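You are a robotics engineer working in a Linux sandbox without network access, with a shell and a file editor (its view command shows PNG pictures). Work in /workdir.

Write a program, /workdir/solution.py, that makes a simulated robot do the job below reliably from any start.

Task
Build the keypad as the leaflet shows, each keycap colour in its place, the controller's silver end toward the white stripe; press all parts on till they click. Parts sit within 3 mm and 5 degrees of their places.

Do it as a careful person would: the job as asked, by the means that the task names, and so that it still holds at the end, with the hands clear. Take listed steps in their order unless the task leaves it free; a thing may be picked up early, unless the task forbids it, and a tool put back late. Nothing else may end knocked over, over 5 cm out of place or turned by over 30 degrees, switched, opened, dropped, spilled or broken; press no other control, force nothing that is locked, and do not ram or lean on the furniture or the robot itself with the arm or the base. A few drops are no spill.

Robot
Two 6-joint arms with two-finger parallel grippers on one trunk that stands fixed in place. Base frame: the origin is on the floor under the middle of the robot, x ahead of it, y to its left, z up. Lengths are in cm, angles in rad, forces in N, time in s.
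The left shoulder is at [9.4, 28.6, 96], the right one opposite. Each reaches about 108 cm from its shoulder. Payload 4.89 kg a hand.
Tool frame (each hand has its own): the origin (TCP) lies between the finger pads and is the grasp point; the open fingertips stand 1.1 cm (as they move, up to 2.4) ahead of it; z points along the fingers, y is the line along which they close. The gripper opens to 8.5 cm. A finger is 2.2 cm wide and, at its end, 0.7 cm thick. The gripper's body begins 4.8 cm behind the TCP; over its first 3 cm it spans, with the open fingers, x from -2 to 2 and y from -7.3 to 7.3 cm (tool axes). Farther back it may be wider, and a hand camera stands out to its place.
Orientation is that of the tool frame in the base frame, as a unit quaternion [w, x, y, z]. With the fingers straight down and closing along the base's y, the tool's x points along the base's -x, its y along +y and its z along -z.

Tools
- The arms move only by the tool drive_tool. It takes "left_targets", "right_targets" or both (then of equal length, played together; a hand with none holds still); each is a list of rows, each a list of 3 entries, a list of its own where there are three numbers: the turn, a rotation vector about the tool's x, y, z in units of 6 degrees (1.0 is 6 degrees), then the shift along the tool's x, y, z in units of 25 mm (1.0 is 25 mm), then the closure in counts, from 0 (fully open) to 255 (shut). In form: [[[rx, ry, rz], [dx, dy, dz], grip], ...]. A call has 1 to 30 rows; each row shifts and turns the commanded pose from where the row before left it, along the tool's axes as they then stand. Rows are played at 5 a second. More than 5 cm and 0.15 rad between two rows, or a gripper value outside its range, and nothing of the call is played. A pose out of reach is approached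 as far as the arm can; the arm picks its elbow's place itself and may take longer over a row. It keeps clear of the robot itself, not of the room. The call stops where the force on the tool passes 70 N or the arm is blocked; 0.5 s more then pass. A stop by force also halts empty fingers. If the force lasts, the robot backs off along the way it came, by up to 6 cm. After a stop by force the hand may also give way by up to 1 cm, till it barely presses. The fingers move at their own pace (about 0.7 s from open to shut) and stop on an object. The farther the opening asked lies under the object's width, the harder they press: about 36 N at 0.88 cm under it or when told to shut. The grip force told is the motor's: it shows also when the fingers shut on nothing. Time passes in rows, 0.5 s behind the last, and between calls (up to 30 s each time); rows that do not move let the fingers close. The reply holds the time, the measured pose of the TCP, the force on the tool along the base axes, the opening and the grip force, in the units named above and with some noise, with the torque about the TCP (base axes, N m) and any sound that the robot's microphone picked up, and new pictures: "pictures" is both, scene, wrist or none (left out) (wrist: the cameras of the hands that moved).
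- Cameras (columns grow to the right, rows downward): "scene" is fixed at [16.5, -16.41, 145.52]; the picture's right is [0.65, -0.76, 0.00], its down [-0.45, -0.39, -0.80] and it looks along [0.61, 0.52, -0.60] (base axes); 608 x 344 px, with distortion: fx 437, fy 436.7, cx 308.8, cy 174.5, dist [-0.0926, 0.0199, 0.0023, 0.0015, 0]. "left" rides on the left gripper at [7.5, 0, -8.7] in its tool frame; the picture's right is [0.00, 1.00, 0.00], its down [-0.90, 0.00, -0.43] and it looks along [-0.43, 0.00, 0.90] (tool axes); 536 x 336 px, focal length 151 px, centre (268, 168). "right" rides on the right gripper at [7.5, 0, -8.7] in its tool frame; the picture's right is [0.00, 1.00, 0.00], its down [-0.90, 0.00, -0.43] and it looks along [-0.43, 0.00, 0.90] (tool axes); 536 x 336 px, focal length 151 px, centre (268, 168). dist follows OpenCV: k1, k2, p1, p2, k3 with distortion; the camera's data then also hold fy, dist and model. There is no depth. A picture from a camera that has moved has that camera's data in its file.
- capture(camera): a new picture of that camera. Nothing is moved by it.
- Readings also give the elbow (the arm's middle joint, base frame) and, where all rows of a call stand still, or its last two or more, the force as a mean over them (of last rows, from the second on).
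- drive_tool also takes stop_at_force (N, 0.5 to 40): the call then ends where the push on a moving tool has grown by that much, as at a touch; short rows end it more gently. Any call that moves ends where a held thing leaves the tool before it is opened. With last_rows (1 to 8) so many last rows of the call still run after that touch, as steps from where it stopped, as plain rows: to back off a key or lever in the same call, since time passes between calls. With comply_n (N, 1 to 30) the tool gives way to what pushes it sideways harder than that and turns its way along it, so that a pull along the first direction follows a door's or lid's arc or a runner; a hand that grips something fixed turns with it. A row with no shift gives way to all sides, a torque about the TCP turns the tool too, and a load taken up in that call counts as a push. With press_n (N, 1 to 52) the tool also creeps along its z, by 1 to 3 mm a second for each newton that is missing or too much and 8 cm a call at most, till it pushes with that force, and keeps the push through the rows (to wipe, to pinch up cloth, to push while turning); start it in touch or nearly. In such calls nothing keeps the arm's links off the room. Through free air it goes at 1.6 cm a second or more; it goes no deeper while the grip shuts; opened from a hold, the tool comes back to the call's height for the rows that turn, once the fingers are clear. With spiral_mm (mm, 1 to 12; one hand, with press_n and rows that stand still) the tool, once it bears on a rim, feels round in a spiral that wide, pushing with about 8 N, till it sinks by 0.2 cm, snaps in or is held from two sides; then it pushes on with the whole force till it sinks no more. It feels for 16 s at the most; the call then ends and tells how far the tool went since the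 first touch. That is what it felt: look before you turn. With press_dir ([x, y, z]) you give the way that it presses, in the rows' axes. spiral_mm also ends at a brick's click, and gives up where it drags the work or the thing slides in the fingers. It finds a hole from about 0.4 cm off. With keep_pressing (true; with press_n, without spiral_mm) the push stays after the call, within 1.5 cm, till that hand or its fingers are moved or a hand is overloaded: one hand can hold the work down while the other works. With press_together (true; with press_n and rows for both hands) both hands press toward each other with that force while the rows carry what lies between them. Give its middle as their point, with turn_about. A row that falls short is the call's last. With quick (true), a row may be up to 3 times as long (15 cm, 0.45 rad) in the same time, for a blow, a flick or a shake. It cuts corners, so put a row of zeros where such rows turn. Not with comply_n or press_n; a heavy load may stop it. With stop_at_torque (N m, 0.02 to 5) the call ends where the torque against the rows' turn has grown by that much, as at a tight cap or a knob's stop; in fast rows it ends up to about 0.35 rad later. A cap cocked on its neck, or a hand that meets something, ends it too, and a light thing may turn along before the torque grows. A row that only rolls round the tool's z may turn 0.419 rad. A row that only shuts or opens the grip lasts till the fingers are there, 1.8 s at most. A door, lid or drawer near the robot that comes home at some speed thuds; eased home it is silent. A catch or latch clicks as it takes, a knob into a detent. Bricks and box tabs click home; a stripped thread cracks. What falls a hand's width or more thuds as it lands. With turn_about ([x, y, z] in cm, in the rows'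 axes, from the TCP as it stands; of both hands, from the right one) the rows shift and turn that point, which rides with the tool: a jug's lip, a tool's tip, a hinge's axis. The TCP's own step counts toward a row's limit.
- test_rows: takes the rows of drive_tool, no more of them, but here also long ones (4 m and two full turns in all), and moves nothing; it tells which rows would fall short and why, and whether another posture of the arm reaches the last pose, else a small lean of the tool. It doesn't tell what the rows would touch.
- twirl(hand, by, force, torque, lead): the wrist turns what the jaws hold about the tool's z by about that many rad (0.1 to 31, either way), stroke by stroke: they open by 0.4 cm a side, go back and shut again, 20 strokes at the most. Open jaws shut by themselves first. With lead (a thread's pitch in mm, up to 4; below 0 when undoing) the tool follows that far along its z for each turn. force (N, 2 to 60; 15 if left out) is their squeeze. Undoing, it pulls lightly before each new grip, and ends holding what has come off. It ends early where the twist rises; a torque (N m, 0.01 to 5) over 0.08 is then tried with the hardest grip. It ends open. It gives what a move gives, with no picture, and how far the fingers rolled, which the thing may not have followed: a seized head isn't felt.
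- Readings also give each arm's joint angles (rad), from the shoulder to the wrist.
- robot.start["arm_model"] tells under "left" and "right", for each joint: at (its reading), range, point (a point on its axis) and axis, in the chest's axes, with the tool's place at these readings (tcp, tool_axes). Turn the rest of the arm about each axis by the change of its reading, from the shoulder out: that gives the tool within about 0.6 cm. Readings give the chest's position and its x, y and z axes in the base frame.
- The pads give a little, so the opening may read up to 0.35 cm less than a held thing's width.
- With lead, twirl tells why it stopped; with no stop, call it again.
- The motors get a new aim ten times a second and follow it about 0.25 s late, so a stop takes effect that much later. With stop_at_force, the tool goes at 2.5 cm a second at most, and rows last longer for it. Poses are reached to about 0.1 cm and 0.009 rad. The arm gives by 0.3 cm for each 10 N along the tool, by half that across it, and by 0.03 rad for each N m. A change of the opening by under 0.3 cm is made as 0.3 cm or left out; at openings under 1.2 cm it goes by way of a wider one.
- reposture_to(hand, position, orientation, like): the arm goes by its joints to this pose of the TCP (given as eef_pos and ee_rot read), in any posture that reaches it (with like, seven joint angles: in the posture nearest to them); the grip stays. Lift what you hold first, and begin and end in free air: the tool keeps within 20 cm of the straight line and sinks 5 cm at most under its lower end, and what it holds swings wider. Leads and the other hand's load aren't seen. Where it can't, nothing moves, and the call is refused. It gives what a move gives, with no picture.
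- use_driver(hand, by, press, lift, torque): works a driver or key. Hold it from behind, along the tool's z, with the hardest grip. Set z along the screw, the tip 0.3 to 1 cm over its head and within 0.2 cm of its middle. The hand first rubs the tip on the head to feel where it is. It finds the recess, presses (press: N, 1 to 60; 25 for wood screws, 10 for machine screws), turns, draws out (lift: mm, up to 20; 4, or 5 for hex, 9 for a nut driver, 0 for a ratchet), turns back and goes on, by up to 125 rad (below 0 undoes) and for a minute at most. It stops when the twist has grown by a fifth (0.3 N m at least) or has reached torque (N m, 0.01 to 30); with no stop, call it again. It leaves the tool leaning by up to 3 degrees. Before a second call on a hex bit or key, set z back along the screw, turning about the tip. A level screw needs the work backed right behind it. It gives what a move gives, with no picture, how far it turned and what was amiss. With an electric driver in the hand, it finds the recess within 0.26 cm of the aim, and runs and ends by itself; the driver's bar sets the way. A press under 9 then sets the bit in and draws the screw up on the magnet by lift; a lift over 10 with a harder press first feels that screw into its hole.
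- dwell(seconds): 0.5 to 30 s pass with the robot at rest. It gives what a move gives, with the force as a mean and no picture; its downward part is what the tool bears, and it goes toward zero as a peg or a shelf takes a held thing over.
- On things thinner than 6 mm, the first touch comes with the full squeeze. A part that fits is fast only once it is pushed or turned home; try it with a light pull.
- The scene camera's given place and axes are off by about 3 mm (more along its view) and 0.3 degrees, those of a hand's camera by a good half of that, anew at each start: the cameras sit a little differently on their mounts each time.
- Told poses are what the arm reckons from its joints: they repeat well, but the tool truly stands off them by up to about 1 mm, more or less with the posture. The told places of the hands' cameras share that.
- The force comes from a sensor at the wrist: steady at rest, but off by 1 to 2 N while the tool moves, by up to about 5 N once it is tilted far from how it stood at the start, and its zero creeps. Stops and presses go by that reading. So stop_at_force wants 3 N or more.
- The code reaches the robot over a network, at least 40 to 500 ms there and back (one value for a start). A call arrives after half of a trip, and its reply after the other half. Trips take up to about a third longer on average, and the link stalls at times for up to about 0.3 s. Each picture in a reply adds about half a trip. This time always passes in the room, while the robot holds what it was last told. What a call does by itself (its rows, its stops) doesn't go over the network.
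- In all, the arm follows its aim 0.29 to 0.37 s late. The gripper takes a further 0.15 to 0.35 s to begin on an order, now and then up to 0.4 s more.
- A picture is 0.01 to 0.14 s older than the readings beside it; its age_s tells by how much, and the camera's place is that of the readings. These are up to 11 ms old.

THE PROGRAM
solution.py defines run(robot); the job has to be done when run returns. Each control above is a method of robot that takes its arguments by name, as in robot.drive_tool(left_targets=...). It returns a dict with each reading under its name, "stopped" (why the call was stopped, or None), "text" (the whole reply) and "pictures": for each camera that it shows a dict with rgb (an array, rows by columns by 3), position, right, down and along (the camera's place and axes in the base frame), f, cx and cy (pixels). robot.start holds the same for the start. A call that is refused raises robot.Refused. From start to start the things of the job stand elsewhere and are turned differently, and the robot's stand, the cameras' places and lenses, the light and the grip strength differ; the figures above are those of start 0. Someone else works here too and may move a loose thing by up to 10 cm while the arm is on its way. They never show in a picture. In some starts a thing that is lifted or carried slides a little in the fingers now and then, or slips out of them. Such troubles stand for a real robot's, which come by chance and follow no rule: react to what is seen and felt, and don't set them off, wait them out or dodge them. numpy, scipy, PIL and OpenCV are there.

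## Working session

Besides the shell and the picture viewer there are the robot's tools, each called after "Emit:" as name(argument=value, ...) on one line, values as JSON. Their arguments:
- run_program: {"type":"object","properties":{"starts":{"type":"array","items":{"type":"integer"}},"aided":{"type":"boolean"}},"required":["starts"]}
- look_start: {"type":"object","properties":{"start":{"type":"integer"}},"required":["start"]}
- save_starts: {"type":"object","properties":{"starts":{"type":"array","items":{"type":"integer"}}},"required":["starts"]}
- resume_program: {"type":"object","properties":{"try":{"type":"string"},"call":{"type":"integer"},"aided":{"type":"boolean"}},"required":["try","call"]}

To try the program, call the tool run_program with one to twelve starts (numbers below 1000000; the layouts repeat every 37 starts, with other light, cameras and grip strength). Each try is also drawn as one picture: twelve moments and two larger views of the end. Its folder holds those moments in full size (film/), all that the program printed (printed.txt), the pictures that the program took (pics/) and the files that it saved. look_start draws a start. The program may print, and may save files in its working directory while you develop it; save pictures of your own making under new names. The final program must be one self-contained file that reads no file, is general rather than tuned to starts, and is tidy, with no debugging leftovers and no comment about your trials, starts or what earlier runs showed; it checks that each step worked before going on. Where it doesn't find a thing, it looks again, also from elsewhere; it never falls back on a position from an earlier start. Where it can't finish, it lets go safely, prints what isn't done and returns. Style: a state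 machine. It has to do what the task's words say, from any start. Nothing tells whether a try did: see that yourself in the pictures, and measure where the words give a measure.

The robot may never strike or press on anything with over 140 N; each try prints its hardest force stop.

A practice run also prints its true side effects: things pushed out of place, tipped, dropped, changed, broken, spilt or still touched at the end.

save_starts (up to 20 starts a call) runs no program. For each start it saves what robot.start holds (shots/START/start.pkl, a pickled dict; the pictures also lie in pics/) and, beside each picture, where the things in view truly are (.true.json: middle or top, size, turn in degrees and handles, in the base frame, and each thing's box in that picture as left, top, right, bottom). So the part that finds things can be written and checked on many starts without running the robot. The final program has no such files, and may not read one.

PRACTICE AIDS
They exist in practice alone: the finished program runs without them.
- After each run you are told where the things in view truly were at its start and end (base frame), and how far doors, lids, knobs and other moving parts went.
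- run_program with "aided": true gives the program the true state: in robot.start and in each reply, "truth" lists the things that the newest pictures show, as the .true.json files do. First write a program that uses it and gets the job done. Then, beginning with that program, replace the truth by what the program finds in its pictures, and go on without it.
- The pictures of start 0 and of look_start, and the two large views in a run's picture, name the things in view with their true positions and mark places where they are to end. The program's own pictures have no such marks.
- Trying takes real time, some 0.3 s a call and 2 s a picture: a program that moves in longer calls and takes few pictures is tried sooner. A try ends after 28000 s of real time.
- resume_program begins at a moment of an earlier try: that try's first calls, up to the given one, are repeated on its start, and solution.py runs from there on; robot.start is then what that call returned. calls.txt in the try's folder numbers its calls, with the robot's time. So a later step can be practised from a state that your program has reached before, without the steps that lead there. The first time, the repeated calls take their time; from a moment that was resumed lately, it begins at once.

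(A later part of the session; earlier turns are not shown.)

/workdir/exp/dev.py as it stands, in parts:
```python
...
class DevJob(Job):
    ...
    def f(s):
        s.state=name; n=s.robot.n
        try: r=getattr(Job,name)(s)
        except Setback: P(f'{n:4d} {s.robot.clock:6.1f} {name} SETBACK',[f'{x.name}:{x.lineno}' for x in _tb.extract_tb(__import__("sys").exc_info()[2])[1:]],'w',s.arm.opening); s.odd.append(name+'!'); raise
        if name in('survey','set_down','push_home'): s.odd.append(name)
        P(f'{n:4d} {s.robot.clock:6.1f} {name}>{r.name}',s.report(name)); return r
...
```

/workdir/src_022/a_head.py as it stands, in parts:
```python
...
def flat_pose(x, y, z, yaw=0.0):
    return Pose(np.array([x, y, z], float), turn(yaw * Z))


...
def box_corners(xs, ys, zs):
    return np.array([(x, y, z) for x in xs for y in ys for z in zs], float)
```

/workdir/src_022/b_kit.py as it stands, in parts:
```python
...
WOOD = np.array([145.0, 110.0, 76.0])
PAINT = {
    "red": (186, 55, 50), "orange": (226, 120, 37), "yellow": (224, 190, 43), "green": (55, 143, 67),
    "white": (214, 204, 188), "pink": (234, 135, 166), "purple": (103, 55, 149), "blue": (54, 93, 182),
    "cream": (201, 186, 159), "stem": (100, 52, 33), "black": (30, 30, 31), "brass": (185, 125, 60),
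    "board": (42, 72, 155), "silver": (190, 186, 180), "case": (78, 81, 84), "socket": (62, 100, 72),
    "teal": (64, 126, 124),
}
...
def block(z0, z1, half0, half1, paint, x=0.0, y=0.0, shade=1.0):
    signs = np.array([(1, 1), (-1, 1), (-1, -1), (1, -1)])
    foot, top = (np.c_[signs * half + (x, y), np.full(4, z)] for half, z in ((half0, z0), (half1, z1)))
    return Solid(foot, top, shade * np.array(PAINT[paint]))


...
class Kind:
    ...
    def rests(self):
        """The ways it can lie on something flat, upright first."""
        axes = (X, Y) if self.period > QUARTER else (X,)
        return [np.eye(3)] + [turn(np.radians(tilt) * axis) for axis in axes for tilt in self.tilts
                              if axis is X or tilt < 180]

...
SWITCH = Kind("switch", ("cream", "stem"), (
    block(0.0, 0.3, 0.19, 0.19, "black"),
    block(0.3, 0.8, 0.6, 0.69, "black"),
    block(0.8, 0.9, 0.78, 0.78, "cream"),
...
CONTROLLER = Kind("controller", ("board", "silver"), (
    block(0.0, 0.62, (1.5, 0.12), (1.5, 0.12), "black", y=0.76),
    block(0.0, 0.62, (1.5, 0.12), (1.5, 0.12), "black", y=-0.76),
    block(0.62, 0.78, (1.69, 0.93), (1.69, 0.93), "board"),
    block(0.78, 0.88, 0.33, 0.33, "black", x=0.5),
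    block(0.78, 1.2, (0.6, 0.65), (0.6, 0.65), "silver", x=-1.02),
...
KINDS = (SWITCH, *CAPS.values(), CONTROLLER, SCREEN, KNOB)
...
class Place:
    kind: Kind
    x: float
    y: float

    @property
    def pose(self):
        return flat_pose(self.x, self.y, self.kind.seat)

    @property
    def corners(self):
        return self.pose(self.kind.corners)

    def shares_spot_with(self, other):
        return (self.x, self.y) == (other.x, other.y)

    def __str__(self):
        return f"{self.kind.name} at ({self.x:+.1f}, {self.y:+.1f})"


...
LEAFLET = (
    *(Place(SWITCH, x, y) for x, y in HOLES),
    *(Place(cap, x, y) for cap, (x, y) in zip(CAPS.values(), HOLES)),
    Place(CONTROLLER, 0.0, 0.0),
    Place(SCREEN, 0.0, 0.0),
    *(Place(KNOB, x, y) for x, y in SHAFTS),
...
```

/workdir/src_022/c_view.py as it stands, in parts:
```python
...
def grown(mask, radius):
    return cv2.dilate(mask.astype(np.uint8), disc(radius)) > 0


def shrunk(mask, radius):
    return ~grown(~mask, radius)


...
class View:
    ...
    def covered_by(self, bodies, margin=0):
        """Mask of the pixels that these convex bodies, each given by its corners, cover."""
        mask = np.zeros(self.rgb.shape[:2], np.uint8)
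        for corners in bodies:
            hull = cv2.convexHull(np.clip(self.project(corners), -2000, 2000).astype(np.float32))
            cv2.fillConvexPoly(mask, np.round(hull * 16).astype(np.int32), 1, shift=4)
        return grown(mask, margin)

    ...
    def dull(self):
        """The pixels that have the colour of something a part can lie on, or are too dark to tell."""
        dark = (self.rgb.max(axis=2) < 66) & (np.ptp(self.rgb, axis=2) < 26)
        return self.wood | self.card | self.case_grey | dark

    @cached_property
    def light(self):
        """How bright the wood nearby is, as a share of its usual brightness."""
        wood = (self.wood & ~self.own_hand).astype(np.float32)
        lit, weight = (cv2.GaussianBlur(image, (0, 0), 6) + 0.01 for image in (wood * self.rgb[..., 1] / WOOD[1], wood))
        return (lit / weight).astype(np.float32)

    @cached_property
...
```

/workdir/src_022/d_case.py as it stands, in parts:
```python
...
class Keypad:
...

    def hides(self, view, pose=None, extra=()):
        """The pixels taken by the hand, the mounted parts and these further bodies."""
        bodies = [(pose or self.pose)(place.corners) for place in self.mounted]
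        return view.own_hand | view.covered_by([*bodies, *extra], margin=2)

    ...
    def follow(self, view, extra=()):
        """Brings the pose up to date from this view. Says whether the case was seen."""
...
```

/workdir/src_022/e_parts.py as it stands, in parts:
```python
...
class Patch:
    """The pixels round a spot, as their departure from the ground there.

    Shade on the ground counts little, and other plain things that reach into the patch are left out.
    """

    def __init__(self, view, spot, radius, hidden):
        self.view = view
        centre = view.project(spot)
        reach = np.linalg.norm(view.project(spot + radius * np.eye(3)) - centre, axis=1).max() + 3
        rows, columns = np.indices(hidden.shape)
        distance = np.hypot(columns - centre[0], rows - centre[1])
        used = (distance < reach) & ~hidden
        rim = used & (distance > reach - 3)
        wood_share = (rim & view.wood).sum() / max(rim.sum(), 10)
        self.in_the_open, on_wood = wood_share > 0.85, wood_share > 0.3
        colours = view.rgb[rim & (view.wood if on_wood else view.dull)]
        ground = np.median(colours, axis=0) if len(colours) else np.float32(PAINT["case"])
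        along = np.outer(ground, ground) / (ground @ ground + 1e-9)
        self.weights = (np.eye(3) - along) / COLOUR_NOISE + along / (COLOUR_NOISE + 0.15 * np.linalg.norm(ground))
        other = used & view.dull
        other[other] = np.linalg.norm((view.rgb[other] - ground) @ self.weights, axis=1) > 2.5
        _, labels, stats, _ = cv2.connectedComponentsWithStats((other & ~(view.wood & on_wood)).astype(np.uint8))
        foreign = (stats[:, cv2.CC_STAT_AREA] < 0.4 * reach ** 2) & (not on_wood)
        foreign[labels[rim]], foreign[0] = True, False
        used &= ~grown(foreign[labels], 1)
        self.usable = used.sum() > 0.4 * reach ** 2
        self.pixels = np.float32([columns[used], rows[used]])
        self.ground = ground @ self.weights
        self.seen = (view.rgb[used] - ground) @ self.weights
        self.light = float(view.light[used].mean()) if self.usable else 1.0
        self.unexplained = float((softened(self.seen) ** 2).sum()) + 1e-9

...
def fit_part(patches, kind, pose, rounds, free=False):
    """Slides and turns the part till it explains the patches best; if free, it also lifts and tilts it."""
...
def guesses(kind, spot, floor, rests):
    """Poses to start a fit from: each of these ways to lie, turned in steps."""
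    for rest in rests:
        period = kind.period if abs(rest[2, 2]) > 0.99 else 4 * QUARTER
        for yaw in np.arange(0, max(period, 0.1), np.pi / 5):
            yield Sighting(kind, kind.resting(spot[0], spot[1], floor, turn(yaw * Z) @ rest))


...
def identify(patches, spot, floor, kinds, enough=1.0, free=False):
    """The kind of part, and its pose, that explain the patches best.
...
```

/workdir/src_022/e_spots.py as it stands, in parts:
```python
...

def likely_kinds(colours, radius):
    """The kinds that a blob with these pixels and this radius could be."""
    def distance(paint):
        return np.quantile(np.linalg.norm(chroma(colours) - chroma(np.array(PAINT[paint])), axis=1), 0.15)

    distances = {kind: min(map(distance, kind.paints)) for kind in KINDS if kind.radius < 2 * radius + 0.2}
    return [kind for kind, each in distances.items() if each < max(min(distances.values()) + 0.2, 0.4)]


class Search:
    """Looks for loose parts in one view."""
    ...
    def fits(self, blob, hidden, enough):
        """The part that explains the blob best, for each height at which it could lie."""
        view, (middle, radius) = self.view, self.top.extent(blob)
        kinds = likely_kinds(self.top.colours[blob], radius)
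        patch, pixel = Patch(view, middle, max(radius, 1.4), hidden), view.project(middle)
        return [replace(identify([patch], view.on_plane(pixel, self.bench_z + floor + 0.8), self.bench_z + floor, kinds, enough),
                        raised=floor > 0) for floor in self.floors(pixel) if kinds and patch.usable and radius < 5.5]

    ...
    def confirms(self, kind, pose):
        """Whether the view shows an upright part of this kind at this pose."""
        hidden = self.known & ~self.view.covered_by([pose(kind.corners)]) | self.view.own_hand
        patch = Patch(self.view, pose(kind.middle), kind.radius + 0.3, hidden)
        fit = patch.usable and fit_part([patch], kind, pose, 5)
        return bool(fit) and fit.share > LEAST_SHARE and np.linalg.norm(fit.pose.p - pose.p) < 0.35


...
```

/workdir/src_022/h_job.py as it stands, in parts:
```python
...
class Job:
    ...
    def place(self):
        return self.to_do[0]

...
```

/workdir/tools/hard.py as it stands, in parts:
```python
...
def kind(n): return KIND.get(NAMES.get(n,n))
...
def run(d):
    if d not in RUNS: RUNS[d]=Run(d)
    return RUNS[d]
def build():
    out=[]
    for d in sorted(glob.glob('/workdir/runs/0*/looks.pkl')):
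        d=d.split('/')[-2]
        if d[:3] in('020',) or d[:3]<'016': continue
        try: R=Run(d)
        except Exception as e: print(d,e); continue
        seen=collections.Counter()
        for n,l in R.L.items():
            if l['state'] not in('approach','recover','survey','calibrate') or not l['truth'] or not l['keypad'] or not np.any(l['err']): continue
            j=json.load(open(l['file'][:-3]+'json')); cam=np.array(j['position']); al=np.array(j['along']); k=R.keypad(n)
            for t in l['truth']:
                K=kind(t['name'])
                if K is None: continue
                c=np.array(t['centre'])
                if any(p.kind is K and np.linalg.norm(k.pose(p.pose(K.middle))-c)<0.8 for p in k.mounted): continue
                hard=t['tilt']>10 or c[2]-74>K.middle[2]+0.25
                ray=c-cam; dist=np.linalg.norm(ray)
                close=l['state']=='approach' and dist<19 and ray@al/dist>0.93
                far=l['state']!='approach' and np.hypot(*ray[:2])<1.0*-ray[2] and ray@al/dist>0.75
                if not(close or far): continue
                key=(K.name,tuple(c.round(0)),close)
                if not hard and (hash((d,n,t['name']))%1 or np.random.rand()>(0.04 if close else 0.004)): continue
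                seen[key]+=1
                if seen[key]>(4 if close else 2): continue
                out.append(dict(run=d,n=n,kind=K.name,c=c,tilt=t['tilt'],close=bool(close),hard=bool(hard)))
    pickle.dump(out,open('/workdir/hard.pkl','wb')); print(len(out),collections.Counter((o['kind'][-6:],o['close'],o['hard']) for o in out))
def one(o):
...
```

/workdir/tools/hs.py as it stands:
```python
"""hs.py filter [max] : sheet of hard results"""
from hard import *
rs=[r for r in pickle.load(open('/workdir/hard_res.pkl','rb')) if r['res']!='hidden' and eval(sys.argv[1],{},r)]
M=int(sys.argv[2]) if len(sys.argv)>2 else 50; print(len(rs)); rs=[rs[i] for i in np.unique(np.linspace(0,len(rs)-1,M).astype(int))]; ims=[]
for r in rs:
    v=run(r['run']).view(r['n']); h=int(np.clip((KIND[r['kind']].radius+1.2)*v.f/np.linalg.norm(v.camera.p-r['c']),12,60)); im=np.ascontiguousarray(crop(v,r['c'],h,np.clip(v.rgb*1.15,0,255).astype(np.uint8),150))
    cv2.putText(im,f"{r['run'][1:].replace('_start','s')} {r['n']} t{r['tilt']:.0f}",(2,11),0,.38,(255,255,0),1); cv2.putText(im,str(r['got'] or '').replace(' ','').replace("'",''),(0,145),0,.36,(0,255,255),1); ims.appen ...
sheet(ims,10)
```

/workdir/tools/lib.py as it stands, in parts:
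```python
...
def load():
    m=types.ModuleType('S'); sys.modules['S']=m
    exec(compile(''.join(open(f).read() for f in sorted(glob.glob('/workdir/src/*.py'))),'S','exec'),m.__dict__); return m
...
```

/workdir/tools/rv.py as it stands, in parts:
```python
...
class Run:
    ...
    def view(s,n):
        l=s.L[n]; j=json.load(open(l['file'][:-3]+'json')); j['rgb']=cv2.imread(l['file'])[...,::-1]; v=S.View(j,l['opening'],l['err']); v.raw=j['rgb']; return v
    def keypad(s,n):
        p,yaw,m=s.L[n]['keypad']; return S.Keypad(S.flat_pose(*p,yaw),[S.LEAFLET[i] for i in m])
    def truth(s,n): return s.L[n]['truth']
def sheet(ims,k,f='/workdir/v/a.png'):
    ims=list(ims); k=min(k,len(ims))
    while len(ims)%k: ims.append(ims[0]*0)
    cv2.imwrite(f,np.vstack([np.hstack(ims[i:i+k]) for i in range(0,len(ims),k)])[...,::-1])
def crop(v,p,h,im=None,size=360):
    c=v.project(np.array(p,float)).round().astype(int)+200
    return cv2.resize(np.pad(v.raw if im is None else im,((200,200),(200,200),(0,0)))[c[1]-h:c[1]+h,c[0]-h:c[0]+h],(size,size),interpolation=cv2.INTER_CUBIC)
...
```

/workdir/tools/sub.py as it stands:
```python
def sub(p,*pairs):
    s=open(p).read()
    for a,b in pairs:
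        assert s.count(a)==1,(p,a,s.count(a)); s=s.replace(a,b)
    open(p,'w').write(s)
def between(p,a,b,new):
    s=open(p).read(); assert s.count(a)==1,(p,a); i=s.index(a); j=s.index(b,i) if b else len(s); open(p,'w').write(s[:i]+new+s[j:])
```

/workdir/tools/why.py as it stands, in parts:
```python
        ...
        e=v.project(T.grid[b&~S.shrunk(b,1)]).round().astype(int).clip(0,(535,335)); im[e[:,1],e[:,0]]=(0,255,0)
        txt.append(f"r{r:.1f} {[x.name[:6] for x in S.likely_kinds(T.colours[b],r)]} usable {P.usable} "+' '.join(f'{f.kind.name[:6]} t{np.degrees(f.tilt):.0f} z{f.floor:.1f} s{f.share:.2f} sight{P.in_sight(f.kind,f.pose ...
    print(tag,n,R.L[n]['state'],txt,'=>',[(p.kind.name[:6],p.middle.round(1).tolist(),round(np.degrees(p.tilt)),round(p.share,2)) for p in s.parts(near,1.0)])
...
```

View /workdir/v/a.png

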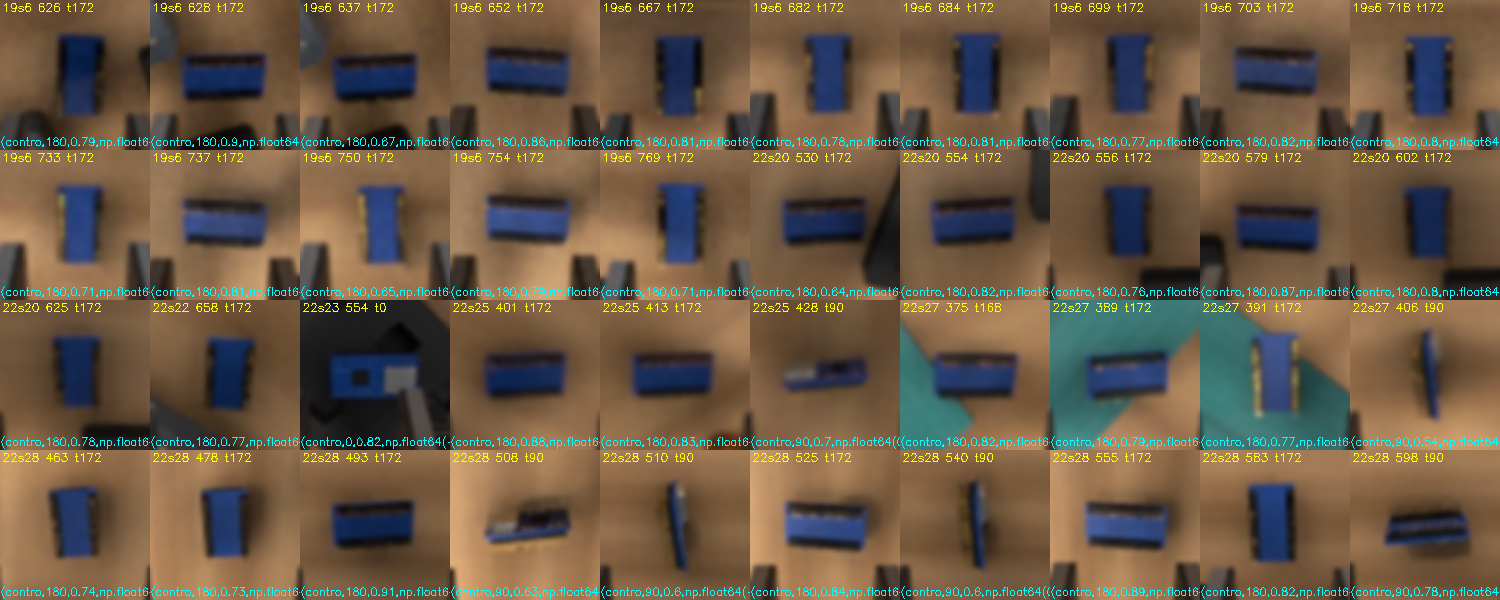

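```bash
cd /workdir && for s in 28 27 25 22; do echo == $s; awk '/choose>APPROACH controller/{f=1} /choose>APPROACH screen/{f=0} f' runs/022_start$s/note.txt | grep -v "survey>\|choose>SURVEY\|choose>APPROACH\|press \|as was asked" | sed 's/  */ /g' | cut -c1-215 | head -32; done
```

```text
== 28
 448 840.0 approach>GRIP [77.45 80.74 74.48] tilt 0 share 0.91 open True raised False ERR [ 0.05 0.04 -0.12] yaw -0 true tilt 0 | direct True yaw 76 lean 0>0 cost 0.7 spare 0.0 play 1.2
 450 848.7 grip>CARRY w 1.89 (1.86) f 35.9 hold [-0.03 0. 2.84]
DROP controller at (+0.0, +0.0) tray [79.18 55.85]
 456 858.1 recover>CHOOSE 
 459 866.1 approach>GRIP [83.72 60.41 74.48] tilt 180 share 0.75 open True raised False ERR [-0.08 0.01 -0.02] yaw 178 true tilt 172 | direct False yaw 6 lean 20>-34 cost 8.9 spare 0.0 play 1.2
 463 877.6 grip>SET_DOWN w 3.24 (3.38) f 35.8 hold [0.18 0. 1.83]
 467 889.3 set_down>CHOOSE [78.24 76.3 74.76] tilt 126 yaw 0
 474 896.3 approach>GRIP [78.9 76.11 74.48] tilt 180 share 0.75 open True raised False ERR [-0.1 0.01 -0.02] yaw 177 true tilt 172 | direct False yaw 90 lean -34>56 cost 8.6 spare 0.0 play 1.2
 478 909.7 grip>SET_DOWN w 1.89 (1.86) f 36.0 hold [0.22 0. 1.79]
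 482 924.8 set_down>CHOOSE [78.09 76.32 75.57] tilt 90 yaw -90
 489 927.2 approach>CHOOSE [78.09 76.32 75.57] tilt 90 share 1.00 open True raised False ERR [-0.11 -3.28 1.07] yaw 152 true tilt 172 
 491 944.7 approach>GRIP [78.18 79.46 74.48] tilt 180 share 0.75 open True raised False ERR [-0.02 -0.14 -0.02] yaw -177 true tilt 172 | direct False yaw 2 lean -34>56 cost 7.8 spare 0.0 play 1.2
 495 955.6 grip>SET_DOWN w 3.24 (3.38) f 36.0 hold [-0.34 0. 2.23]
 499 969.3 set_down>CHOOSE [77.24 76.18 74.81] tilt 90 yaw -90
 506 977.0 approach>GRIP [77.36 76.57 74.81] tilt 90 share 0.53 open True raised False ERR [ 0.06 0.27 -0.09] yaw -2 true tilt 90 | direct False yaw 95 lean -34>56 cost 3.9 spare 0.0 play 1.2
 510 990.0 grip>SET_DOWN w 3.41 (3.38) f 35.2 hold [-1.07 0. 2.87]
 514 1005.4 set_down>CHOOSE [77.59 76.17 74.48] tilt 0 yaw -90
 521 1014.0 approach>GRIP [77.47 76.18 74.48] tilt 180 share 0.77 open True raised False ERR [-0.03 -0.02 -0.02] yaw 178 true tilt 172 | direct False yaw 88 lean -34>56 cost 8.2 spare 0.0 play 1.2
 525 1028.3 grip>SET_DOWN w 3.24 (3.38) f 35.5 hold [-0.35 0. 2.17]
 529 1043.4 set_down>CHOOSE [78.25 76.14 74.81] tilt 90 yaw -90
 536 1051.1 approach>GRIP [78.35 76.48 74.81] tilt 90 share 0.55 open True raised False ERR [ 0.05 0.28 -0.09] yaw -2 true tilt 90 | direct False yaw 93 lean -34>56 cost 3.9 spare 0.0 play 1.2
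 540 1064.9 grip>SET_DOWN w 3.41 (3.38) f 35.3 hold [-1. 0. 2.94]
 544 1080.2 set_down>CHOOSE [78.26 76.22 74.48] tilt 0 yaw -90
 551 1088.9 approach>GRIP [78.19 76.14 74.48] tilt 180 share 0.78 open True raised False ERR [-0.01 0.04 -0.02] yaw 177 true tilt 172 | direct False yaw -92 lean 56>-34 cost 8.2 spare 0.0 play 1.2
 555 1099.6 grip>SET_DOWN w 3.24 (3.38) f 35.7 hold [ 0.03 -0. 2.26]
 559 1113.0 set_down>CHOOSE [78.23 76.21 74.81] tilt 90 yaw 0
 566 1120.0 approach>GRIP [78.64 76.2 74.81] tilt 90 share 0.54 open True raised False ERR [ 0.34 -0. -0.09] yaw -4 true tilt 90 | direct False yaw 3 lean -34>56 cost 3.4 spare 0.0 play 1.2
 570 1133.4 grip>SET_DOWN w 3.41 (3.38) f 36.0 hold [-1.05 0. 2.9 ]
 574 1147.1 set_down>CHOOSE [76.79 76.26 74.48] tilt 0 yaw -90
 581 1156.0 approach>GRIP [76.63 75.86 74.48] tilt 180 share 0.77 open True raised False ERR [ 0.03 -0.04 -0.02] yaw 178 true tilt 172 | direct False yaw -90 lean 56>-34 cost 8.1 spare 0.0 play 1.2
 585 1167.2 grip>SET_DOWN w 3.24 (3.38) f 35.5 hold [-0.02 0. 2.24]
 589 1180.7 set_down>CHOOSE [76.63 76.24 74.81] tilt 90 yaw -0
== 27
 362 693.9 approach>GRIP [64.82 35.62 74.57] tilt 0 share 0.82 open True raised False ERR [ 0.02 0.02 -0.03] yaw 0 true tilt 0 | direct True yaw -28 lean 0>0 cost 0.5 spare 0.0 play 1.2
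 364 703.0 grip>CARRY w 1.89 (1.86) f 39.1 hold [-0.01 0. 2.79]
DROP controller at (+0.0, +0.0) near [82.16 13.75]
 370 711.4 recover>CHOOSE 
 373 720.6 approach>GRIP [84.39 11.61 74.57] tilt 180 share 0.75 open False raised False ERR [-0.11 -0.09 -0.03] yaw -177 true tilt 168 | direct False yaw -35 lean -34>56 cost 8.0 spare 0.0 play 1.2
 377 735.0 grip>SET_DOWN w 3.23 (3.38) f 38.8 hold [-0.3 0. 2.16]
 [384] STOP stopped in row 8 (left hand): the held thing left the tool; the commanded pose is now the measured one None [81.5, 20.69, 83.0] [0.2, 0.1, 0.7]
 381 740.2 set_down SETBACK ['set_down:1476', 'travel:1298', 'check:1285'] w 0.0
 384 744.1 recover>CHOOSE 
 387 753.3 approach>GRIP [76.68 9.3 74.57] tilt 180 share 0.81 open False raised False ERR [ 0.08 0. -0.23] yaw -178 true tilt 172 | direct False yaw 42 lean -34>56 cost 8.0 spare 0.0 play 1.2
 391 768.4 grip>SET_DOWN w 3.23 (3.38) f 39.1 hold [-0.33 0. 2.2 ]
 395 782.8 set_down>CHOOSE [72.3 19.13 74.9 ] tilt 90 yaw -90
 402 792.5 approach>GRIP [72.35 19.03 74.9 ] tilt 90 share 0.43 open True raised False ERR [-0.05 0.13 0. ] yaw 1 true tilt 90 | direct False yaw -84 lean -34>56 cost 3.9 spare 0.0 play 1.2
 406 805.3 grip>SET_DOWN w 3.4 (3.38) f 38.7 hold [-1.1 0. 2.85]
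 410 820.8 set_down>CHOOSE [69.33 18.13 74.57] tilt 0 yaw 90
 417 829.6 approach>GRIP [69.24 18.19 74.57] tilt 0 share 0.89 open True raised False ERR [-0.06 0.09 -0.03] yaw -0 true tilt 0 | direct True yaw -0 lean 0>0 cost 0.3 spare 0.0 play 1.2
 421 840.5 grip>CARRY w 1.89 (1.86) f 39.0 hold [-0.04 0. 2.82]
 425 847.1 carry>INSERT CERR [-0.07 0.05] -0.2 foot-seat [ 0.01 -0.01 0.86] case [80.43 35.35] ERR [ 0.05 -0.26 -0.12] yaw -0 true tilt 1
 430 855.7 insert>CHOOSE 
== 25
 388 700.2 approach>GRIP [82.72 69.68 74.59] tilt 0 share 0.87 open True raised False ERR [ 0.02 -0.02 -0.01] yaw 1 true tilt 0 | direct True yaw -14 lean 0>0 cost 0.1 spare 0.0 play 1.2
 390 709.0 grip>CARRY w 1.88 (1.86) f 28.0 hold [0.12 0. 2.77]
DROP controller at (+0.0, +0.0) near [78.87 33.66]
 396 716.7 recover>CHOOSE 
 399 725.5 approach>GRIP [73.73 37.02 74.59] tilt 180 share 0.75 open True raised False ERR [-0.07 -0.08 0.09] yaw -177 true tilt 172 | direct False yaw 30 lean -34>56 cost 7.9 spare 0.0 play 1.2
 [406] STOP stopped in row 1 (left hand): the held thing left the tool; the commanded pose is now the measured one None [72.36, 36.26, 76.86] [0.9, -1.3, 0.4]
 403 737.1 grip SETBACK ['grip:1458'] w 0.99
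 408 740.2 recover>CHOOSE 
 411 749.2 approach>GRIP [75.75 37.66 74.59] tilt 180 share 0.77 open True raised False ERR [-0.15 -0.04 0.09] yaw -178 true tilt 172 | direct False yaw -39 lean -25>56 cost 8.2 spare 0.0 play 1.2
 415 760.7 grip>SET_DOWN w 3.23 (3.38) f 27.8 hold [-0.4 0. 2. ]
 419 774.4 set_down>CHOOSE [71.92 37.74 74.94] tilt 99 yaw 90
 426 782.1 approach>GRIP [71.94 37.77 74.92] tilt 90 share 0.62 open True raised False ERR [-0.06 -0.13 0.02] yaw 0 true tilt 90 | direct False yaw 97 lean -34>56 cost 3.9 spare 0.0 play 1.2
 430 795.4 grip>SET_DOWN w 3.4 (3.38) f 27.8 hold [-1.03 0. 2.91]
 434 810.4 set_down>CHOOSE [69.69 35.68 74.59] tilt 0 yaw -90
 441 819.2 approach>GRIP [69.74 35.6 74.59] tilt 0 share 0.88 open True raised False ERR [ 0.04 -0.1 -0.01] yaw 1 true tilt 0 | direct True yaw 1 lean 0>0 cost 0.0 spare 0.0 play 1.2
 445 829.5 grip>CARRY w 1.88 (1.86) f 28.4 hold [ 0.04 -0. 2.84]
 449 834.6 carry>INSERT CERR [-0.07 0.01] -0.3 foot-seat [-0.04 0.01 0.81] case [79.83 49.41] ERR [-0. 0.02 -0.05] yaw -0 true tilt 0
 454 843.1 insert>CHOOSE 
== 22
 643 1374.6 approach>GRIP [92.12 25.06 74.6 ] tilt 0 share 0.84 open True raised False ERR [0.02 0.06 0. ] yaw 1 true tilt 0 | direct True yaw -79 lean 0>0 cost 0.7 spare 0.0 play 1.2
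 645 1385.0 grip>CARRY w 1.87 (1.86) f 26.0 hold [-0.04 0. 2.84]
DROP controller at (+0.0, +0.0) near [68. 46.38]
 651 1393.9 recover>CHOOSE 
 654 1404.7 approach>GRIP [71.39 40.09 74.6 ] tilt 180 share 0.76 open True raised False ERR [-0.11 0.09 0.1 ] yaw -177 true tilt 172 | direct False yaw -145 lean 47>-34 cost 9.8 spare 0.0 play 1.2
 658 1419.3 grip>SET_DOWN w 1.87 (1.86) f 26.1 hold [-0.13 0. 1.88]
 662 1435.1 set_down>CHOOSE [66.72 39.43 75.7 ] tilt 99 yaw -0
 669 1446.5 approach>GRIP [64.57 39.66 74.6 ] tilt 0 share 0.92 open True raised False ERR [0.07 0.06 0. ] yaw -0 true tilt 0 | direct True yaw -1 lean 0>0 cost 0.3 spare 0.0 play 1.2
 675 1458.3 grip>CARRY w 1.87 (1.86) f 25.7 hold [0.05 0. 2.83]
 679 1465.9 carry>INSERT CERR [-0.05 0.09] 0.2 foot-seat [ 0.02 -0.04 0.79] case [79.55 36.29] ERR [-0.02 -0.05 -0.06] yaw 1 true tilt 0
 684 1474.9 insert>CHOOSE 
```

```bash
cd /workdir/tools && cat > t31.py <<'EOF'
from hard import *
H=[o for o in pickle.load(open('/workdir/hard.pkl','rb')) if o['kind']=='controller' and o['close']]
side=[o for o in H if 80<o['tilt']<100]; flip=[o for o in H if o['tilt']>160][::8]; up=[o for o in H if o['tilt']<5]
S.PAINT['gold']=(190,145,65)
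def model(zp,w,paint,gloss,shade):
    s=[]
    for y in(.76,-.76): s.append(S.replace(S.block(0,zp,(1.5,w),(1.5,w),paint,y=y,shade=shade),gloss=gloss))
    for y in(.76,-.76): s.append(S.block(zp,.62,(1.5,.12),(1.5,.12),'black',y=y))
    return S.replace(S.CONTROLLER,solids=tuple(s)+S.CONTROLLER.solids[2:])
D=[]
for o in side+flip+up:
    R=run(o['run']); v=R.view(o['n']); k=R.keypad(o['n']); k.follow(v); s=S.Search(v,k); D.append((o,S.Patch(v,o['c'],2.2,s.known)))
def ev(a):
    K=S.CONTROLLER if a is None else model(*a); out=[]
    for o,p in D:
        if o['tilt']>80 and o['tilt']<100:
            fs=[S.fit_part([p],K,g.pose,6) for g in S.guesses(K,o['c'],74,K.rests[1:3])]; fs.sort(key=lambda f:f.cost); b=fs[0]; m=[f for f in fs if f.pose.R[:,2]@b.pose.R[:,2]<0][0]
            out.append(f'{b.share:.2f}/{m.share:.2f}e{np.linalg.norm((b.middle-o["c"])[:2]):.2f}')
        else: out.append('%.2f'%S.identify([p],o['c'],o['c'][2]-.6,[K]).share)
    return f'{a} '+' '.join(out)
print([(o['run'][2:],o['n']) for o in side])
with mp.Pool(2) as p:
    for r in p.map(ev,[None,(.3,.04,'gold',0,1),(.3,.04,'gold',0,.6),(.4,.04,'gold',0,.7),(.22,.04,'gold',0,.7),(.3,.08,'gold',0,.5)],1): print(r)
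EOF
export OMP_NUM_THREADS=1 OPENBLAS_NUM_THREADS=1; time python t31.py
```

```text
[('2_start25', 428), ('2_start25', 430), ('2_start27', 404), ('2_start27', 406), ('2_start28', 508), ('2_start28', 510), ('2_start28', 538), ('2_start28', 540), ('2_start28', 568), ('2_start28', 570), ('2_start28', 598), ('2_start28', 600)]
None 0.69/0.59e0.16 0.52/0.36e0.17 0.50/0.35e0.35 0.55/0.35e0.22 0.60/0.37e0.32 0.61/0.44e0.08 0.62/0.47e0.35 0.59/0.45e0.08 0.71/0.70e0.12 0.42/0.31e0.38 0.74/0.66e0.09 0.40/0.35e0.41 0.79 0.84 0.80 0.81 0.87 0.69 0.71 0.82 0.90 0.83 0.79 0.89
(0.3, 0.04, 'gold', 0, 1) 0.79/0.62e0.13 0.73/0.47e0.16 0.61/0.52e0.36 0.65/0.48e0.22 0.64/0.52e0.33 0.75/0.56e0.05 0.62/0.61e0.35 0.72/0.55e0.08 0.72/0.70e0.21 0.52/0.43e0.11 0.73/0.69e0.06 0.54/0.40e0.14 0.83 0.86 0.86 0.88 0.88 0.79 0.80 0.87 0.91 0.83 0.79 0.86
(0.3, 0.04, 'gold', 0, 0.6) 0.78/0.62e0.13 0.73/0.47e0.16 0.61/0.51e0.37 0.65/0.48e0.22 0.66/0.52e0.33 0.75/0.56e0.05 0.64/0.61e0.35 0.72/0.55e0.08 0.72/0.71e0.20 0.52/0.45e0.11 0.74/0.69e0.08 0.53/0.42e0.14 0.83 0.86 0.86 0.87 0.88 0.77 0.79 0.87 0.91 0.83 0.79 0.88
(0.4, 0.04, 'gold', 0, 0.7) 0.78/0.59e0.11 0.74/0.46e0.15 0.58/0.54e0.37 0.66/0.46e0.21 0.63/0.54e0.33 0.76/0.54e0.04 0.63/0.60e0.09 0.73/0.53e0.08 0.72/0.69e0.21 0.53/0.44e0.10 0.72/0.69e0.07 0.55/0.41e0.13 0.83 0.86 0.86 0.87 0.89 0.78 0.80 0.87 0.91 0.83 0.79 0.87
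(0.22, 0.04, 'gold', 0, 0.7) 0.78/0.64e0.14 0.71/0.47e0.16 0.63/0.48e0.36 0.63/0.48e0.21 0.67/0.49e0.33 0.73/0.56e0.06 0.66/0.59e0.36 0.70/0.55e0.08 0.72/0.71e0.11 0.49/0.47e0.12 0.76/0.69e0.06 0.50/0.43e0.15 0.83 0.86 0.86 0.87 0.88 0.78 0.80 0.87 0.91 0.83 0.79 0.88
(0.3, 0.08, 'gold', 0, 0.5) 0.78/0.61e0.13 0.73/0.47e0.16 0.60/0.50e0.37 0.65/0.48e0.22 0.65/0.51e0.33 0.75/0.56e0.05 0.63/0.60e0.35 0.72/0.55e0.08 0.72/0.69e0.20 0.51/0.46e0.11 0.72/0.69e0.06 0.53/0.42e0.15 0.85 0.84 0.88 0.89 0.87 0.80 0.82 0.89 0.91 0.83 0.79 0.88
real	1m14.829s
user	2m16.255s
sys	0m0.199s
```

```bash
cd /workdir/tools
python - <<'EOF'
from sub import *
sub('/workdir/src/b_kit.py',
('''    "teal": (64, 126, 124),''','''    "teal": (64, 126, 124), "housing": (52, 52, 51), "gold": (150, 116, 52),'''),
('''    block(0.0, 0.3, 0.19, 0.19, "black"),
    block(0.3, 0.8, 0.6, 0.69, "black"),''','''    block(0.0, 0.3, 0.19, 0.19, "housing"),
    block(0.3, 0.8, 0.6, 0.69, "housing"),'''),
('''    block(0.0, 0.62, (1.5, 0.12), (1.5, 0.12), "black", y=0.76),
    block(0.0, 0.62, (1.5, 0.12), (1.5, 0.12), "black", y=-0.76),
''','''    *(block(0.0, 0.35, (1.5, 0.04), (1.5, 0.04), "gold", y=y) for y in (0.76, -0.76)),
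    *(block(0.35, 0.62, (1.5, 0.12), (1.5, 0.12), "black", y=y) for y in (0.76, -0.76)),
'''))
sub('/workdir/src/d_case.py',
('''    def hides(self, view, pose=None, extra=()):''','''    @property
    def missing_kinds(self):
        return [kind for kind in KINDS if any(place.kind is kind and place not in self.mounted for place in LEAFLET)]

    def hides(self, view, pose=None, extra=()):'''))
sub('/workdir/src/e_spots.py',
('''def likely_kinds(colours, radius):
    """The kinds that a blob with these pixels and this radius could be."""''','''def likely_kinds(kinds, colours, radius):
    """Those of the kinds that a blob with these pixels and this radius could be."""'''),
('''    return [kind for kind, each in distances.items() if each < max(min(distances.values()) + 0.2, 0.4)]''','''    return [kind for kind, each in distances.items() if kind in kinds and each < max(min(distances.values()) + 0.2, 0.4)]'''),
('likely_kinds(self.top.colours[blob], radius)','likely_kinds(self.keypad.missing_kinds, self.top.colours[blob], radius)'))
sub('/workdir/tools/why.py',('S.likely_kinds(T.colours[b],r)','S.likely_kinds(k.missing_kinds,T.colours[b],r)'))
EOF
export OMP_NUM_THREADS=1 OPENBLAS_NUM_THREADS=1; time python hard.py eval "kind=='switch'"
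```

```text
('switch', 'close', 'easy') {'ok': 15, 'wrong': 0, 'none': 0, 'tiltbad': 0} share 0.83
('switch', 'close', 'hard') {'ok': 221, 'wrong': 1, 'none': 6, 'tiltbad': 6} share 0.81
('switch', 'far', 'easy') {'ok': 0, 'wrong': 0, 'none': 0, 'tiltbad': 0} share 0.00
('switch', 'far', 'hard') {'ok': 60, 'wrong': 1, 'none': 6, 'tiltbad': 16} share 0.79
real	3m28.652s
user	6m50.775s
sys	0m0.866s
```

```bash
cd /workdir/tools && python - <<'EOF'
from sub import *
sub('/workdir/src/c_view.py',
('''        return self.wood | self.card | self.case_grey | dark

    @cached_property
    def light(self):
        """How bright the wood nearby is, as a share of its usual brightness."""
        wood = (self.wood & ~self.own_hand).astype(np.float32)
        lit, weight = (cv2.GaussianBlur(image, (0, 0), 6) + 0.01 for image in (wood * self.rgb[..., 1] / WOOD[1], wood))
        return (lit / weight).astype(np.float32)
''','''        pale = self.rgb[..., 1] > 1.6 * self.level_of(self.case_grey | dark, 12, PAINT["case"]) + 10
        return self.wood | self.card | self.case_grey & ~pale | dark

    @cached_property
    def light(self):
        """How bright the wood nearby is, as a share of its usual brightness."""
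        return self.level_of(self.wood, 6, WOOD) / WOOD[1]

    def level_of(self, mask, spread, usual):
        """The mean brightness of the mask's pixels nearby; where there are none, that of the usual colour."""
        mask = (mask & ~self.own_hand).astype(np.float32)
        total, weight = (cv2.GaussianBlur(image, (0, 0), spread) for image in (mask * self.rgb[..., 1], mask))
        return (total + 0.01 * usual[1]) / (weight + 0.01)
'''))
EOF
cat > t32.py <<'EOF'
from hard import *
ims=[]
for d,n,c in [('022_start21',552,(77,28,76)),('022_start23',606,(73.9,56.2,76.4)),('022_start26',445,(77.5,44.7,75)),('022_start26',449,(77.5,44.7,75)),('022_start24',325,(72.8,31.6,75)),('019_start6',210,None),('021_start12',68,(81.7,40.4,76.7)),('022_start22',306,(76.5,48.5,76))]:
    R=run(d); n=min(m for m in R.L if m>=n); v=R.view(n); c=R.keypad(n).pose.p if c is None else c
    im=np.clip(v.rgb,0,255).astype(np.uint8); i2=im.copy(); i2[v.case_grey&~v.dull]=(255,0,0); i2[~v.case_grey&~v.dull]=(0,255,0)
    ims+=[crop(v,c,75,im,300),crop(v,c,75,i2,300)]
sheet(ims,4)
EOF
python t32.py
```

```text
(no output)
```

View /workdir/v/a.png

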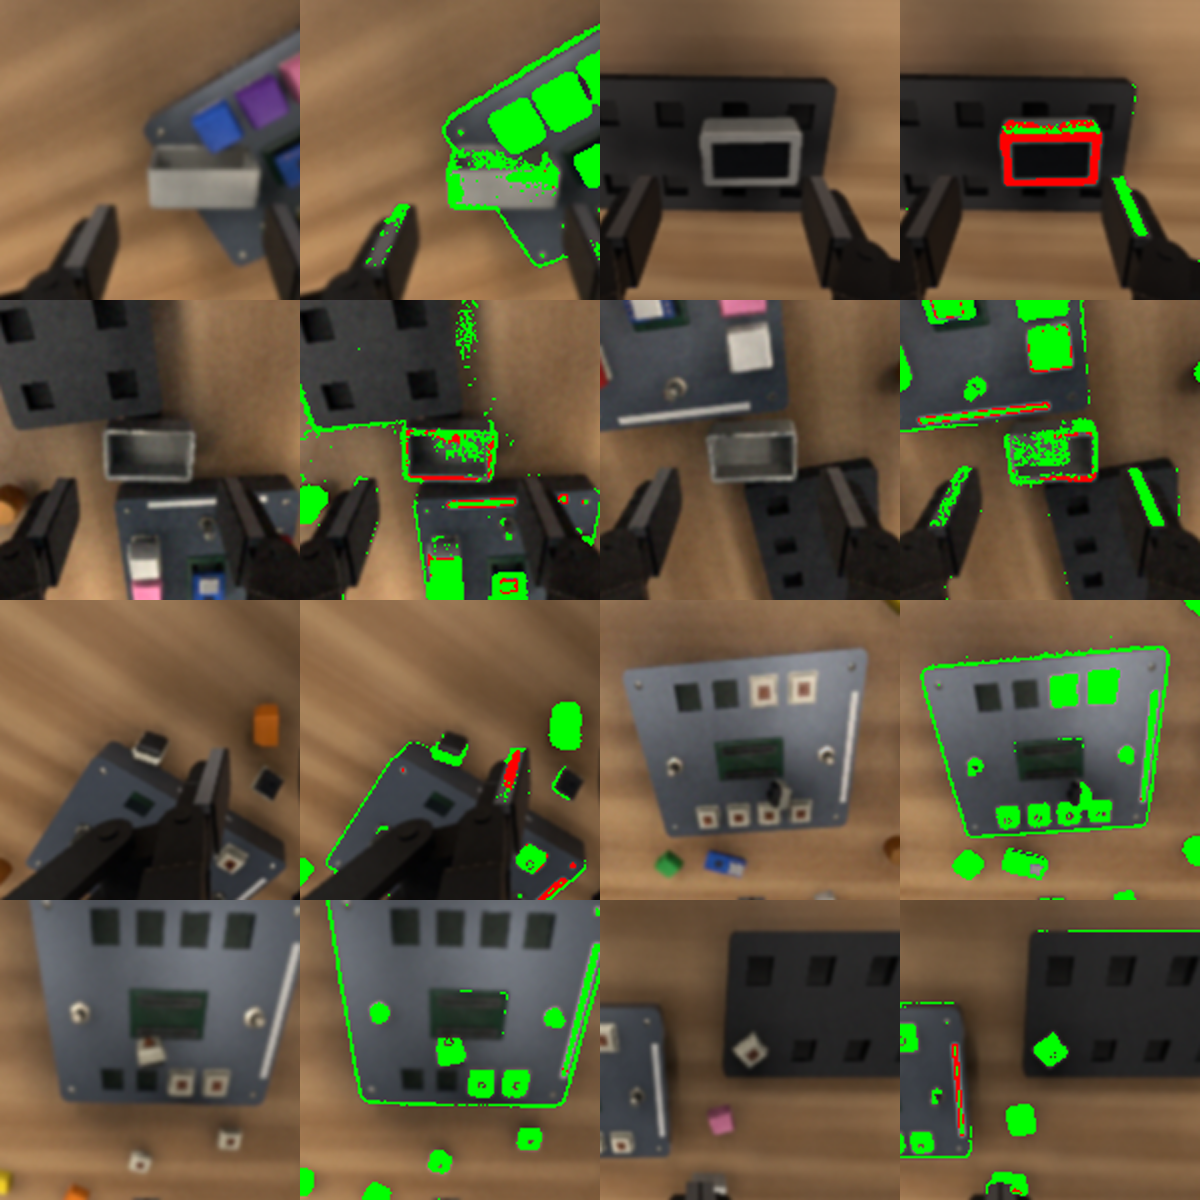

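```bash
cd /workdir/tools && cat > t33.py <<'EOF'
from hard import *
q=lambda a:np.quantile(a,[.01,.1,.5,.9,.99]) if len(a) else None
for d in sorted(glob.glob('/workdir/runs/02[12]*/looks.pkl')):
    R=run(d.split('/')[-2]); A=[];T=[];W=[]
    ns=[n for n,l in R.L.items() if l['state'] in('carry','calibrate','recover','approach') and np.any(l['err'])]
    for n in ns[::4]:
        v=R.view(n); k=R.keypad(n); lr=np.log((v.rgb[...,2]+6)/(v.rgb[...,0]+6))
        if R.L[n]['state']=='carry' or R.L[n]['state']=='calibrate':
            m=S.shrunk(v.covered_by([k.pose(S.CASE_FACE)]),3)&~S.grown(k.hides(v,extra=[k.pose(b) for b in(S.STRIPE,*S.SCREWS,*S.SHAFT_BODIES,S.SOCKET_BOARD)]),6)&(v.rgb[...,1]>90)&(v.rgb[...,1]<150)
            if R.L[n]['state']=='calibrate' or 1: A+=list(lr[m&v.case_grey][::20])
        for t in R.truth(n) or []:
            if 'tray' in t['name']:
                P=S.flat_pose(*t['centre'][:2],75.4,np.radians(t['yaw'])); m=v.covered_by([P(S.box_corners((-3,3),(-3,3),(0,)))])&~S.grown(v.own_hand,4)&v.case_grey; T+=list(v.rgb[...,1][m][::20])
            if t['name']=='keypad screen' and t['centre'][2]<75.6:
                m=v.covered_by([S.box_corners(*[(x-1.4,x+1.4) for x in t['centre'][:2]],(75.5,))])&~S.grown(v.own_hand,4)&v.case_grey&(v.rgb[...,1]>90); W+=list(lr[m])
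    print(d.split('/')[-2],'case',q(A),'tray',q(T),'screen',q(W))
EOF
python t33.py
```

```text
021_start11 case [0.03 0.04 0.07 0.09 0.11] tray None screen [-0.11 -0.11 -0.08 -0.06 -0.05]
021_start12 case [0.03 0.06 0.09 0.14 0.15] tray None screen [-0.11 -0.11 -0.1  -0.09 -0.08]
021_start13 case [0.03 0.04 0.07 0.14 0.17] tray None screen [-0.11 -0.11 -0.09 -0.03 -0.01]
021_start14 case [0.06 0.08 0.1  0.14 0.17] tray None screen [-0.11 -0.11 -0.1  -0.09 -0.08]
021_start15 case [0.04 0.05 0.08 0.13 0.16] tray None screen [-0.11 -0.11 -0.09 -0.07 -0.05]
021_start16 case [0.   0.03 0.07 0.11 0.13] tray None screen [-0.11 -0.11 -0.1  -0.04 -0.02]
021_start17 case [0.05 0.06 0.08 0.09 0.12] tray None screen [-0.11 -0.11 -0.11 -0.11 -0.11]
021_start18 case [0.07 0.07 0.09 0.1  0.11] tray None screen [-0.11 -0.11 -0.09 -0.08 -0.07]
021_start19 case [0.06 0.07 0.08 0.11 0.15] tray None screen [-0.11 -0.11 -0.1  -0.09 -0.09]
021_start7 case [-0.01  0.02  0.05  0.15  0.18] tray None screen [-0.11 -0.11 -0.1  -0.09 -0.07]
021_start8 case [0.05 0.06 0.07 0.09 0.15] tray None screen [-0.11 -0.08 -0.04 -0.02 -0.01]
021_start9 case [0.   0.03 0.08 0.11 0.15] tray None screen [-0.11 -0.11 -0.1  -0.08 -0.07]
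022_start20 case [0.07 0.08 0.09 0.11 0.13] tray None screen [-0.11 -0.11 -0.09 -0.04 -0.02]
022_start21 case [0.02 0.03 0.08 0.12 0.14] tray None screen [-0.11 -0.1  -0.09 -0.07 -0.05]
022_start22 case [0.05 0.08 0.1  0.14 0.16] tray None screen [-0.11 -0.11 -0.09 -0.07 -0.06]
022_start23 case [0.01 0.02 0.05 0.07 0.12] tray None screen [-0.11 -0.1  -0.07 -0.03 -0.02]
022_start24 case [0.05 0.07 0.11 0.15 0.21] tray None screen [-0.11 -0.11 -0.1  -0.05 -0.04]
022_start25 case [0.08 0.09 0.1  0.12 0.13] tray None screen [-0.11 -0.11 -0.09 -0.04 -0.01]
022_start26 case [0.05 0.07 0.11 0.15 0.19] tray None screen [-0.11 -0.11 -0.09 -0.06 -0.04]
022_start27 case [-0.    0.04  0.07  0.1   0.12] tray None screen [-0.11 -0.11 -0.1  -0.09 -0.08]
022_start28 case [0.07 0.08 0.09 0.11 0.14] tray None screen [-0.11 -0.1  -0.09 -0.08 -0.07]
022_start29 case [0.01 0.03 0.07 0.11 0.14] tray None screen [-0.11 -0.11 -0.06 -0.02 -0.01]
```

```bash
cd /workdir/tools && cat > t33.py <<'EOF'
from hard import *
q=lambda a:np.quantile(a,[.1,.5,.9,.99,.999]) if len(a) else None
names=set()
for d in sorted(glob.glob('/workdir/runs/02[12]*/looks.pkl')):
    R=run(d.split('/')[-2]); T=[];C=[]
    ns=[n for n,l in R.L.items() if np.any(l['err'])]; box=None
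    for n in ns:
        for t in R.truth(n) or []:
            names.add(t['name'])
            if 'box' in t['name'] and box is None: box=t
    for n in ns[::3]:
        v=R.view(n); t=box
        if t is None: continue
        P=S.flat_pose(*t['centre'][:2],75.4,np.radians(t['yaw'])); m=v.covered_by([P(S.box_corners((-3,3),(-3,3),(0,)))])&~S.grown(v.own_hand,6)&v.case_grey; T+=list(v.rgb[...,1][m][::5]); C+=list((v.rgb[...,2]/v.rgb[...,0])[m&(v.rgb[...,1]>70)])
    print(d.split('/')[-2],'tray',q(T),q(C),len(C))
print(names)
EOF
python t33.py
```

```text
021_start11 tray None None 0
021_start12 tray None None 0
021_start13 tray None None 0
021_start14 tray None None 0
021_start15 tray None None 0
021_start16 tray None None 0
021_start17 tray None None 0
021_start18 tray None None 0
021_start19 tray None None 0
021_start7 tray None None 0
021_start8 tray None None 0
021_start9 tray None None 0
022_start20 tray None None 0
022_start21 tray None None 0
022_start22 tray None None 0
022_start23 tray None None 0
022_start24 tray None None 0
022_start25 tray None None 0
022_start26 tray None None 0
022_start27 tray None None 0
022_start28 tray None None 0
022_start29 tray None None 0
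{'pink keycap', 'orange keycap', 'keypad screen', 'yellow keycap', 'keypad case', 'green keycap', 'controller board', 'key switch', 'white keycap', 'red keycap'}
```

```bash
cd /workdir/tools && cat > t33.py <<'EOF'
from hard import *
q=lambda a:np.quantile(a,[.1,.5,.9,.99,.999]) if len(a) else None
for d in sorted(glob.glob('/workdir/runs/02[12]*/looks.pkl'))[::2]:
    R=run(d.split('/')[-2]); T=[];C=[]
    ns=[n for n,l in R.L.items() if np.any(l['err'])]
    for n in ns[::3]:
        v=R.view(n); k=R.keypad(n)
        m=v.covered_by([S.box_corners((66,84),(44,64),(75.4,))])&~S.grown(k.hides(v,extra=[k.pose(S.CASE_BODY)]),8)&v.case_grey; m=S.shrunk(m,5); T+=list(v.rgb[...,1][m][::5]); C+=list((v.rgb[...,2]/v.rgb[...,0])[m&(v.rgb[...,1]>70)])
    print(d.split('/')[-2],'tray',q(T),q(C),len(C))
EOF
python t33.py
```

```text
021_start11 tray [52.46 57.45 61.85 64.27 65.31] None 0
021_start13 tray [49.68 53.12 59.27 74.22 77.64] [0.95 0.96 0.99 1.01 1.01] 52
021_start15 tray [49.53 54.48 68.41 75.85 78.27] [0.96 1.   1.03 1.06 1.07] 482
021_start17 tray [46.98 53.98 61.06 62.05 62.48] None 0
021_start19 tray [49.8  54.92 57.38 61.95 62.9 ] None 0
021_start8 tray [47.21 52.93 61.84 73.99 97.28] [0.95 0.96 0.98 0.99 1.  ] 677
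022_start20 tray [46.29 50.36 55.02 56.94 80.98] [0.91 0.92 0.93 0.93 0.93] 35
022_start22 tray [49.17 54.02 58.16 64.74 71.98] [0.95 0.96 0.97 0.97 0.97] 42
022_start24 tray [48.02 51.28 56.15 57.73 58.71] None 0
022_start26 tray [53.32 61.4  80.18 92.14 95.46] [0.94 0.98 1.02 1.06 1.08] 2507
022_start28 tray [ 48.98  58.32  82.99  96.84 110.44] [0.93 0.94 0.96 0.97 0.99] 9667
```

```bash
cd /workdir/tools && python - <<'EOF'
from sub import *
sub('/workdir/src/c_view.py',
('''        pale = self.rgb[..., 1] > 1.6 * self.level_of(self.case_grey | dark, 12, PAINT["case"]) + 10
''','''        red, green, blue = np.moveaxis(self.rgb, 2, 0)
        pale = (blue < red) & (green > np.minimum(1.6 * self.level_of(self.case_grey | dark, 12, PAINT["case"]) + 10, 112))
'''))
sub('/workdir/src/e_parts.py',
('''    Shade on the ground counts little, and other plain things that reach into the patch are left out.
    """

    def __init__(self, view, spot, radius, hidden):''','''    Shade on the ground counts little. Hidden pixels and other plain things that reach into the patch
    are left out, unless they lie within the outline of the given bodies.
    """

    def __init__(self, view, spot, radius, hidden, bodies=()):'''),
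('''        used &= ~grown(foreign[labels], 1)
''','''        used = used & ~grown(foreign[labels], 1) | view.covered_by(bodies) & ~view.own_hand
'''))
sub('/workdir/src/e_spots.py',
('''        hidden = self.known & ~self.view.covered_by([pose(kind.corners)]) | self.view.own_hand
        patch = Patch(self.view, pose(kind.middle), kind.radius + 0.3, hidden)
''','''        patch = Patch(self.view, pose(kind.middle), kind.radius + 0.3, self.known, [pose(kind.corners)])
'''))
EOF
export OMP_NUM_THREADS=1 OPENBLAS_NUM_THREADS=1; time python hard.py eval "kind=='screen'"; python hs.py "kind=='screen'" 30
```

```text
('screen', 'close', 'easy') {'ok': 1, 'wrong': 0, 'none': 0, 'tiltbad': 0} share 0.50
('screen', 'close', 'hard') {'ok': 15, 'wrong': 0, 'none': 3, 'tiltbad': 0} share 0.83
('screen', 'far', 'easy') {'ok': 1, 'wrong': 0, 'none': 0, 'tiltbad': 0} share 0.92
('screen', 'far', 'hard') {'ok': 9, 'wrong': 0, 'none': 0, 'tiltbad': 1} share 0.83
29
real	0m13.446s
user	0m24.971s
sys	0m0.195s
```

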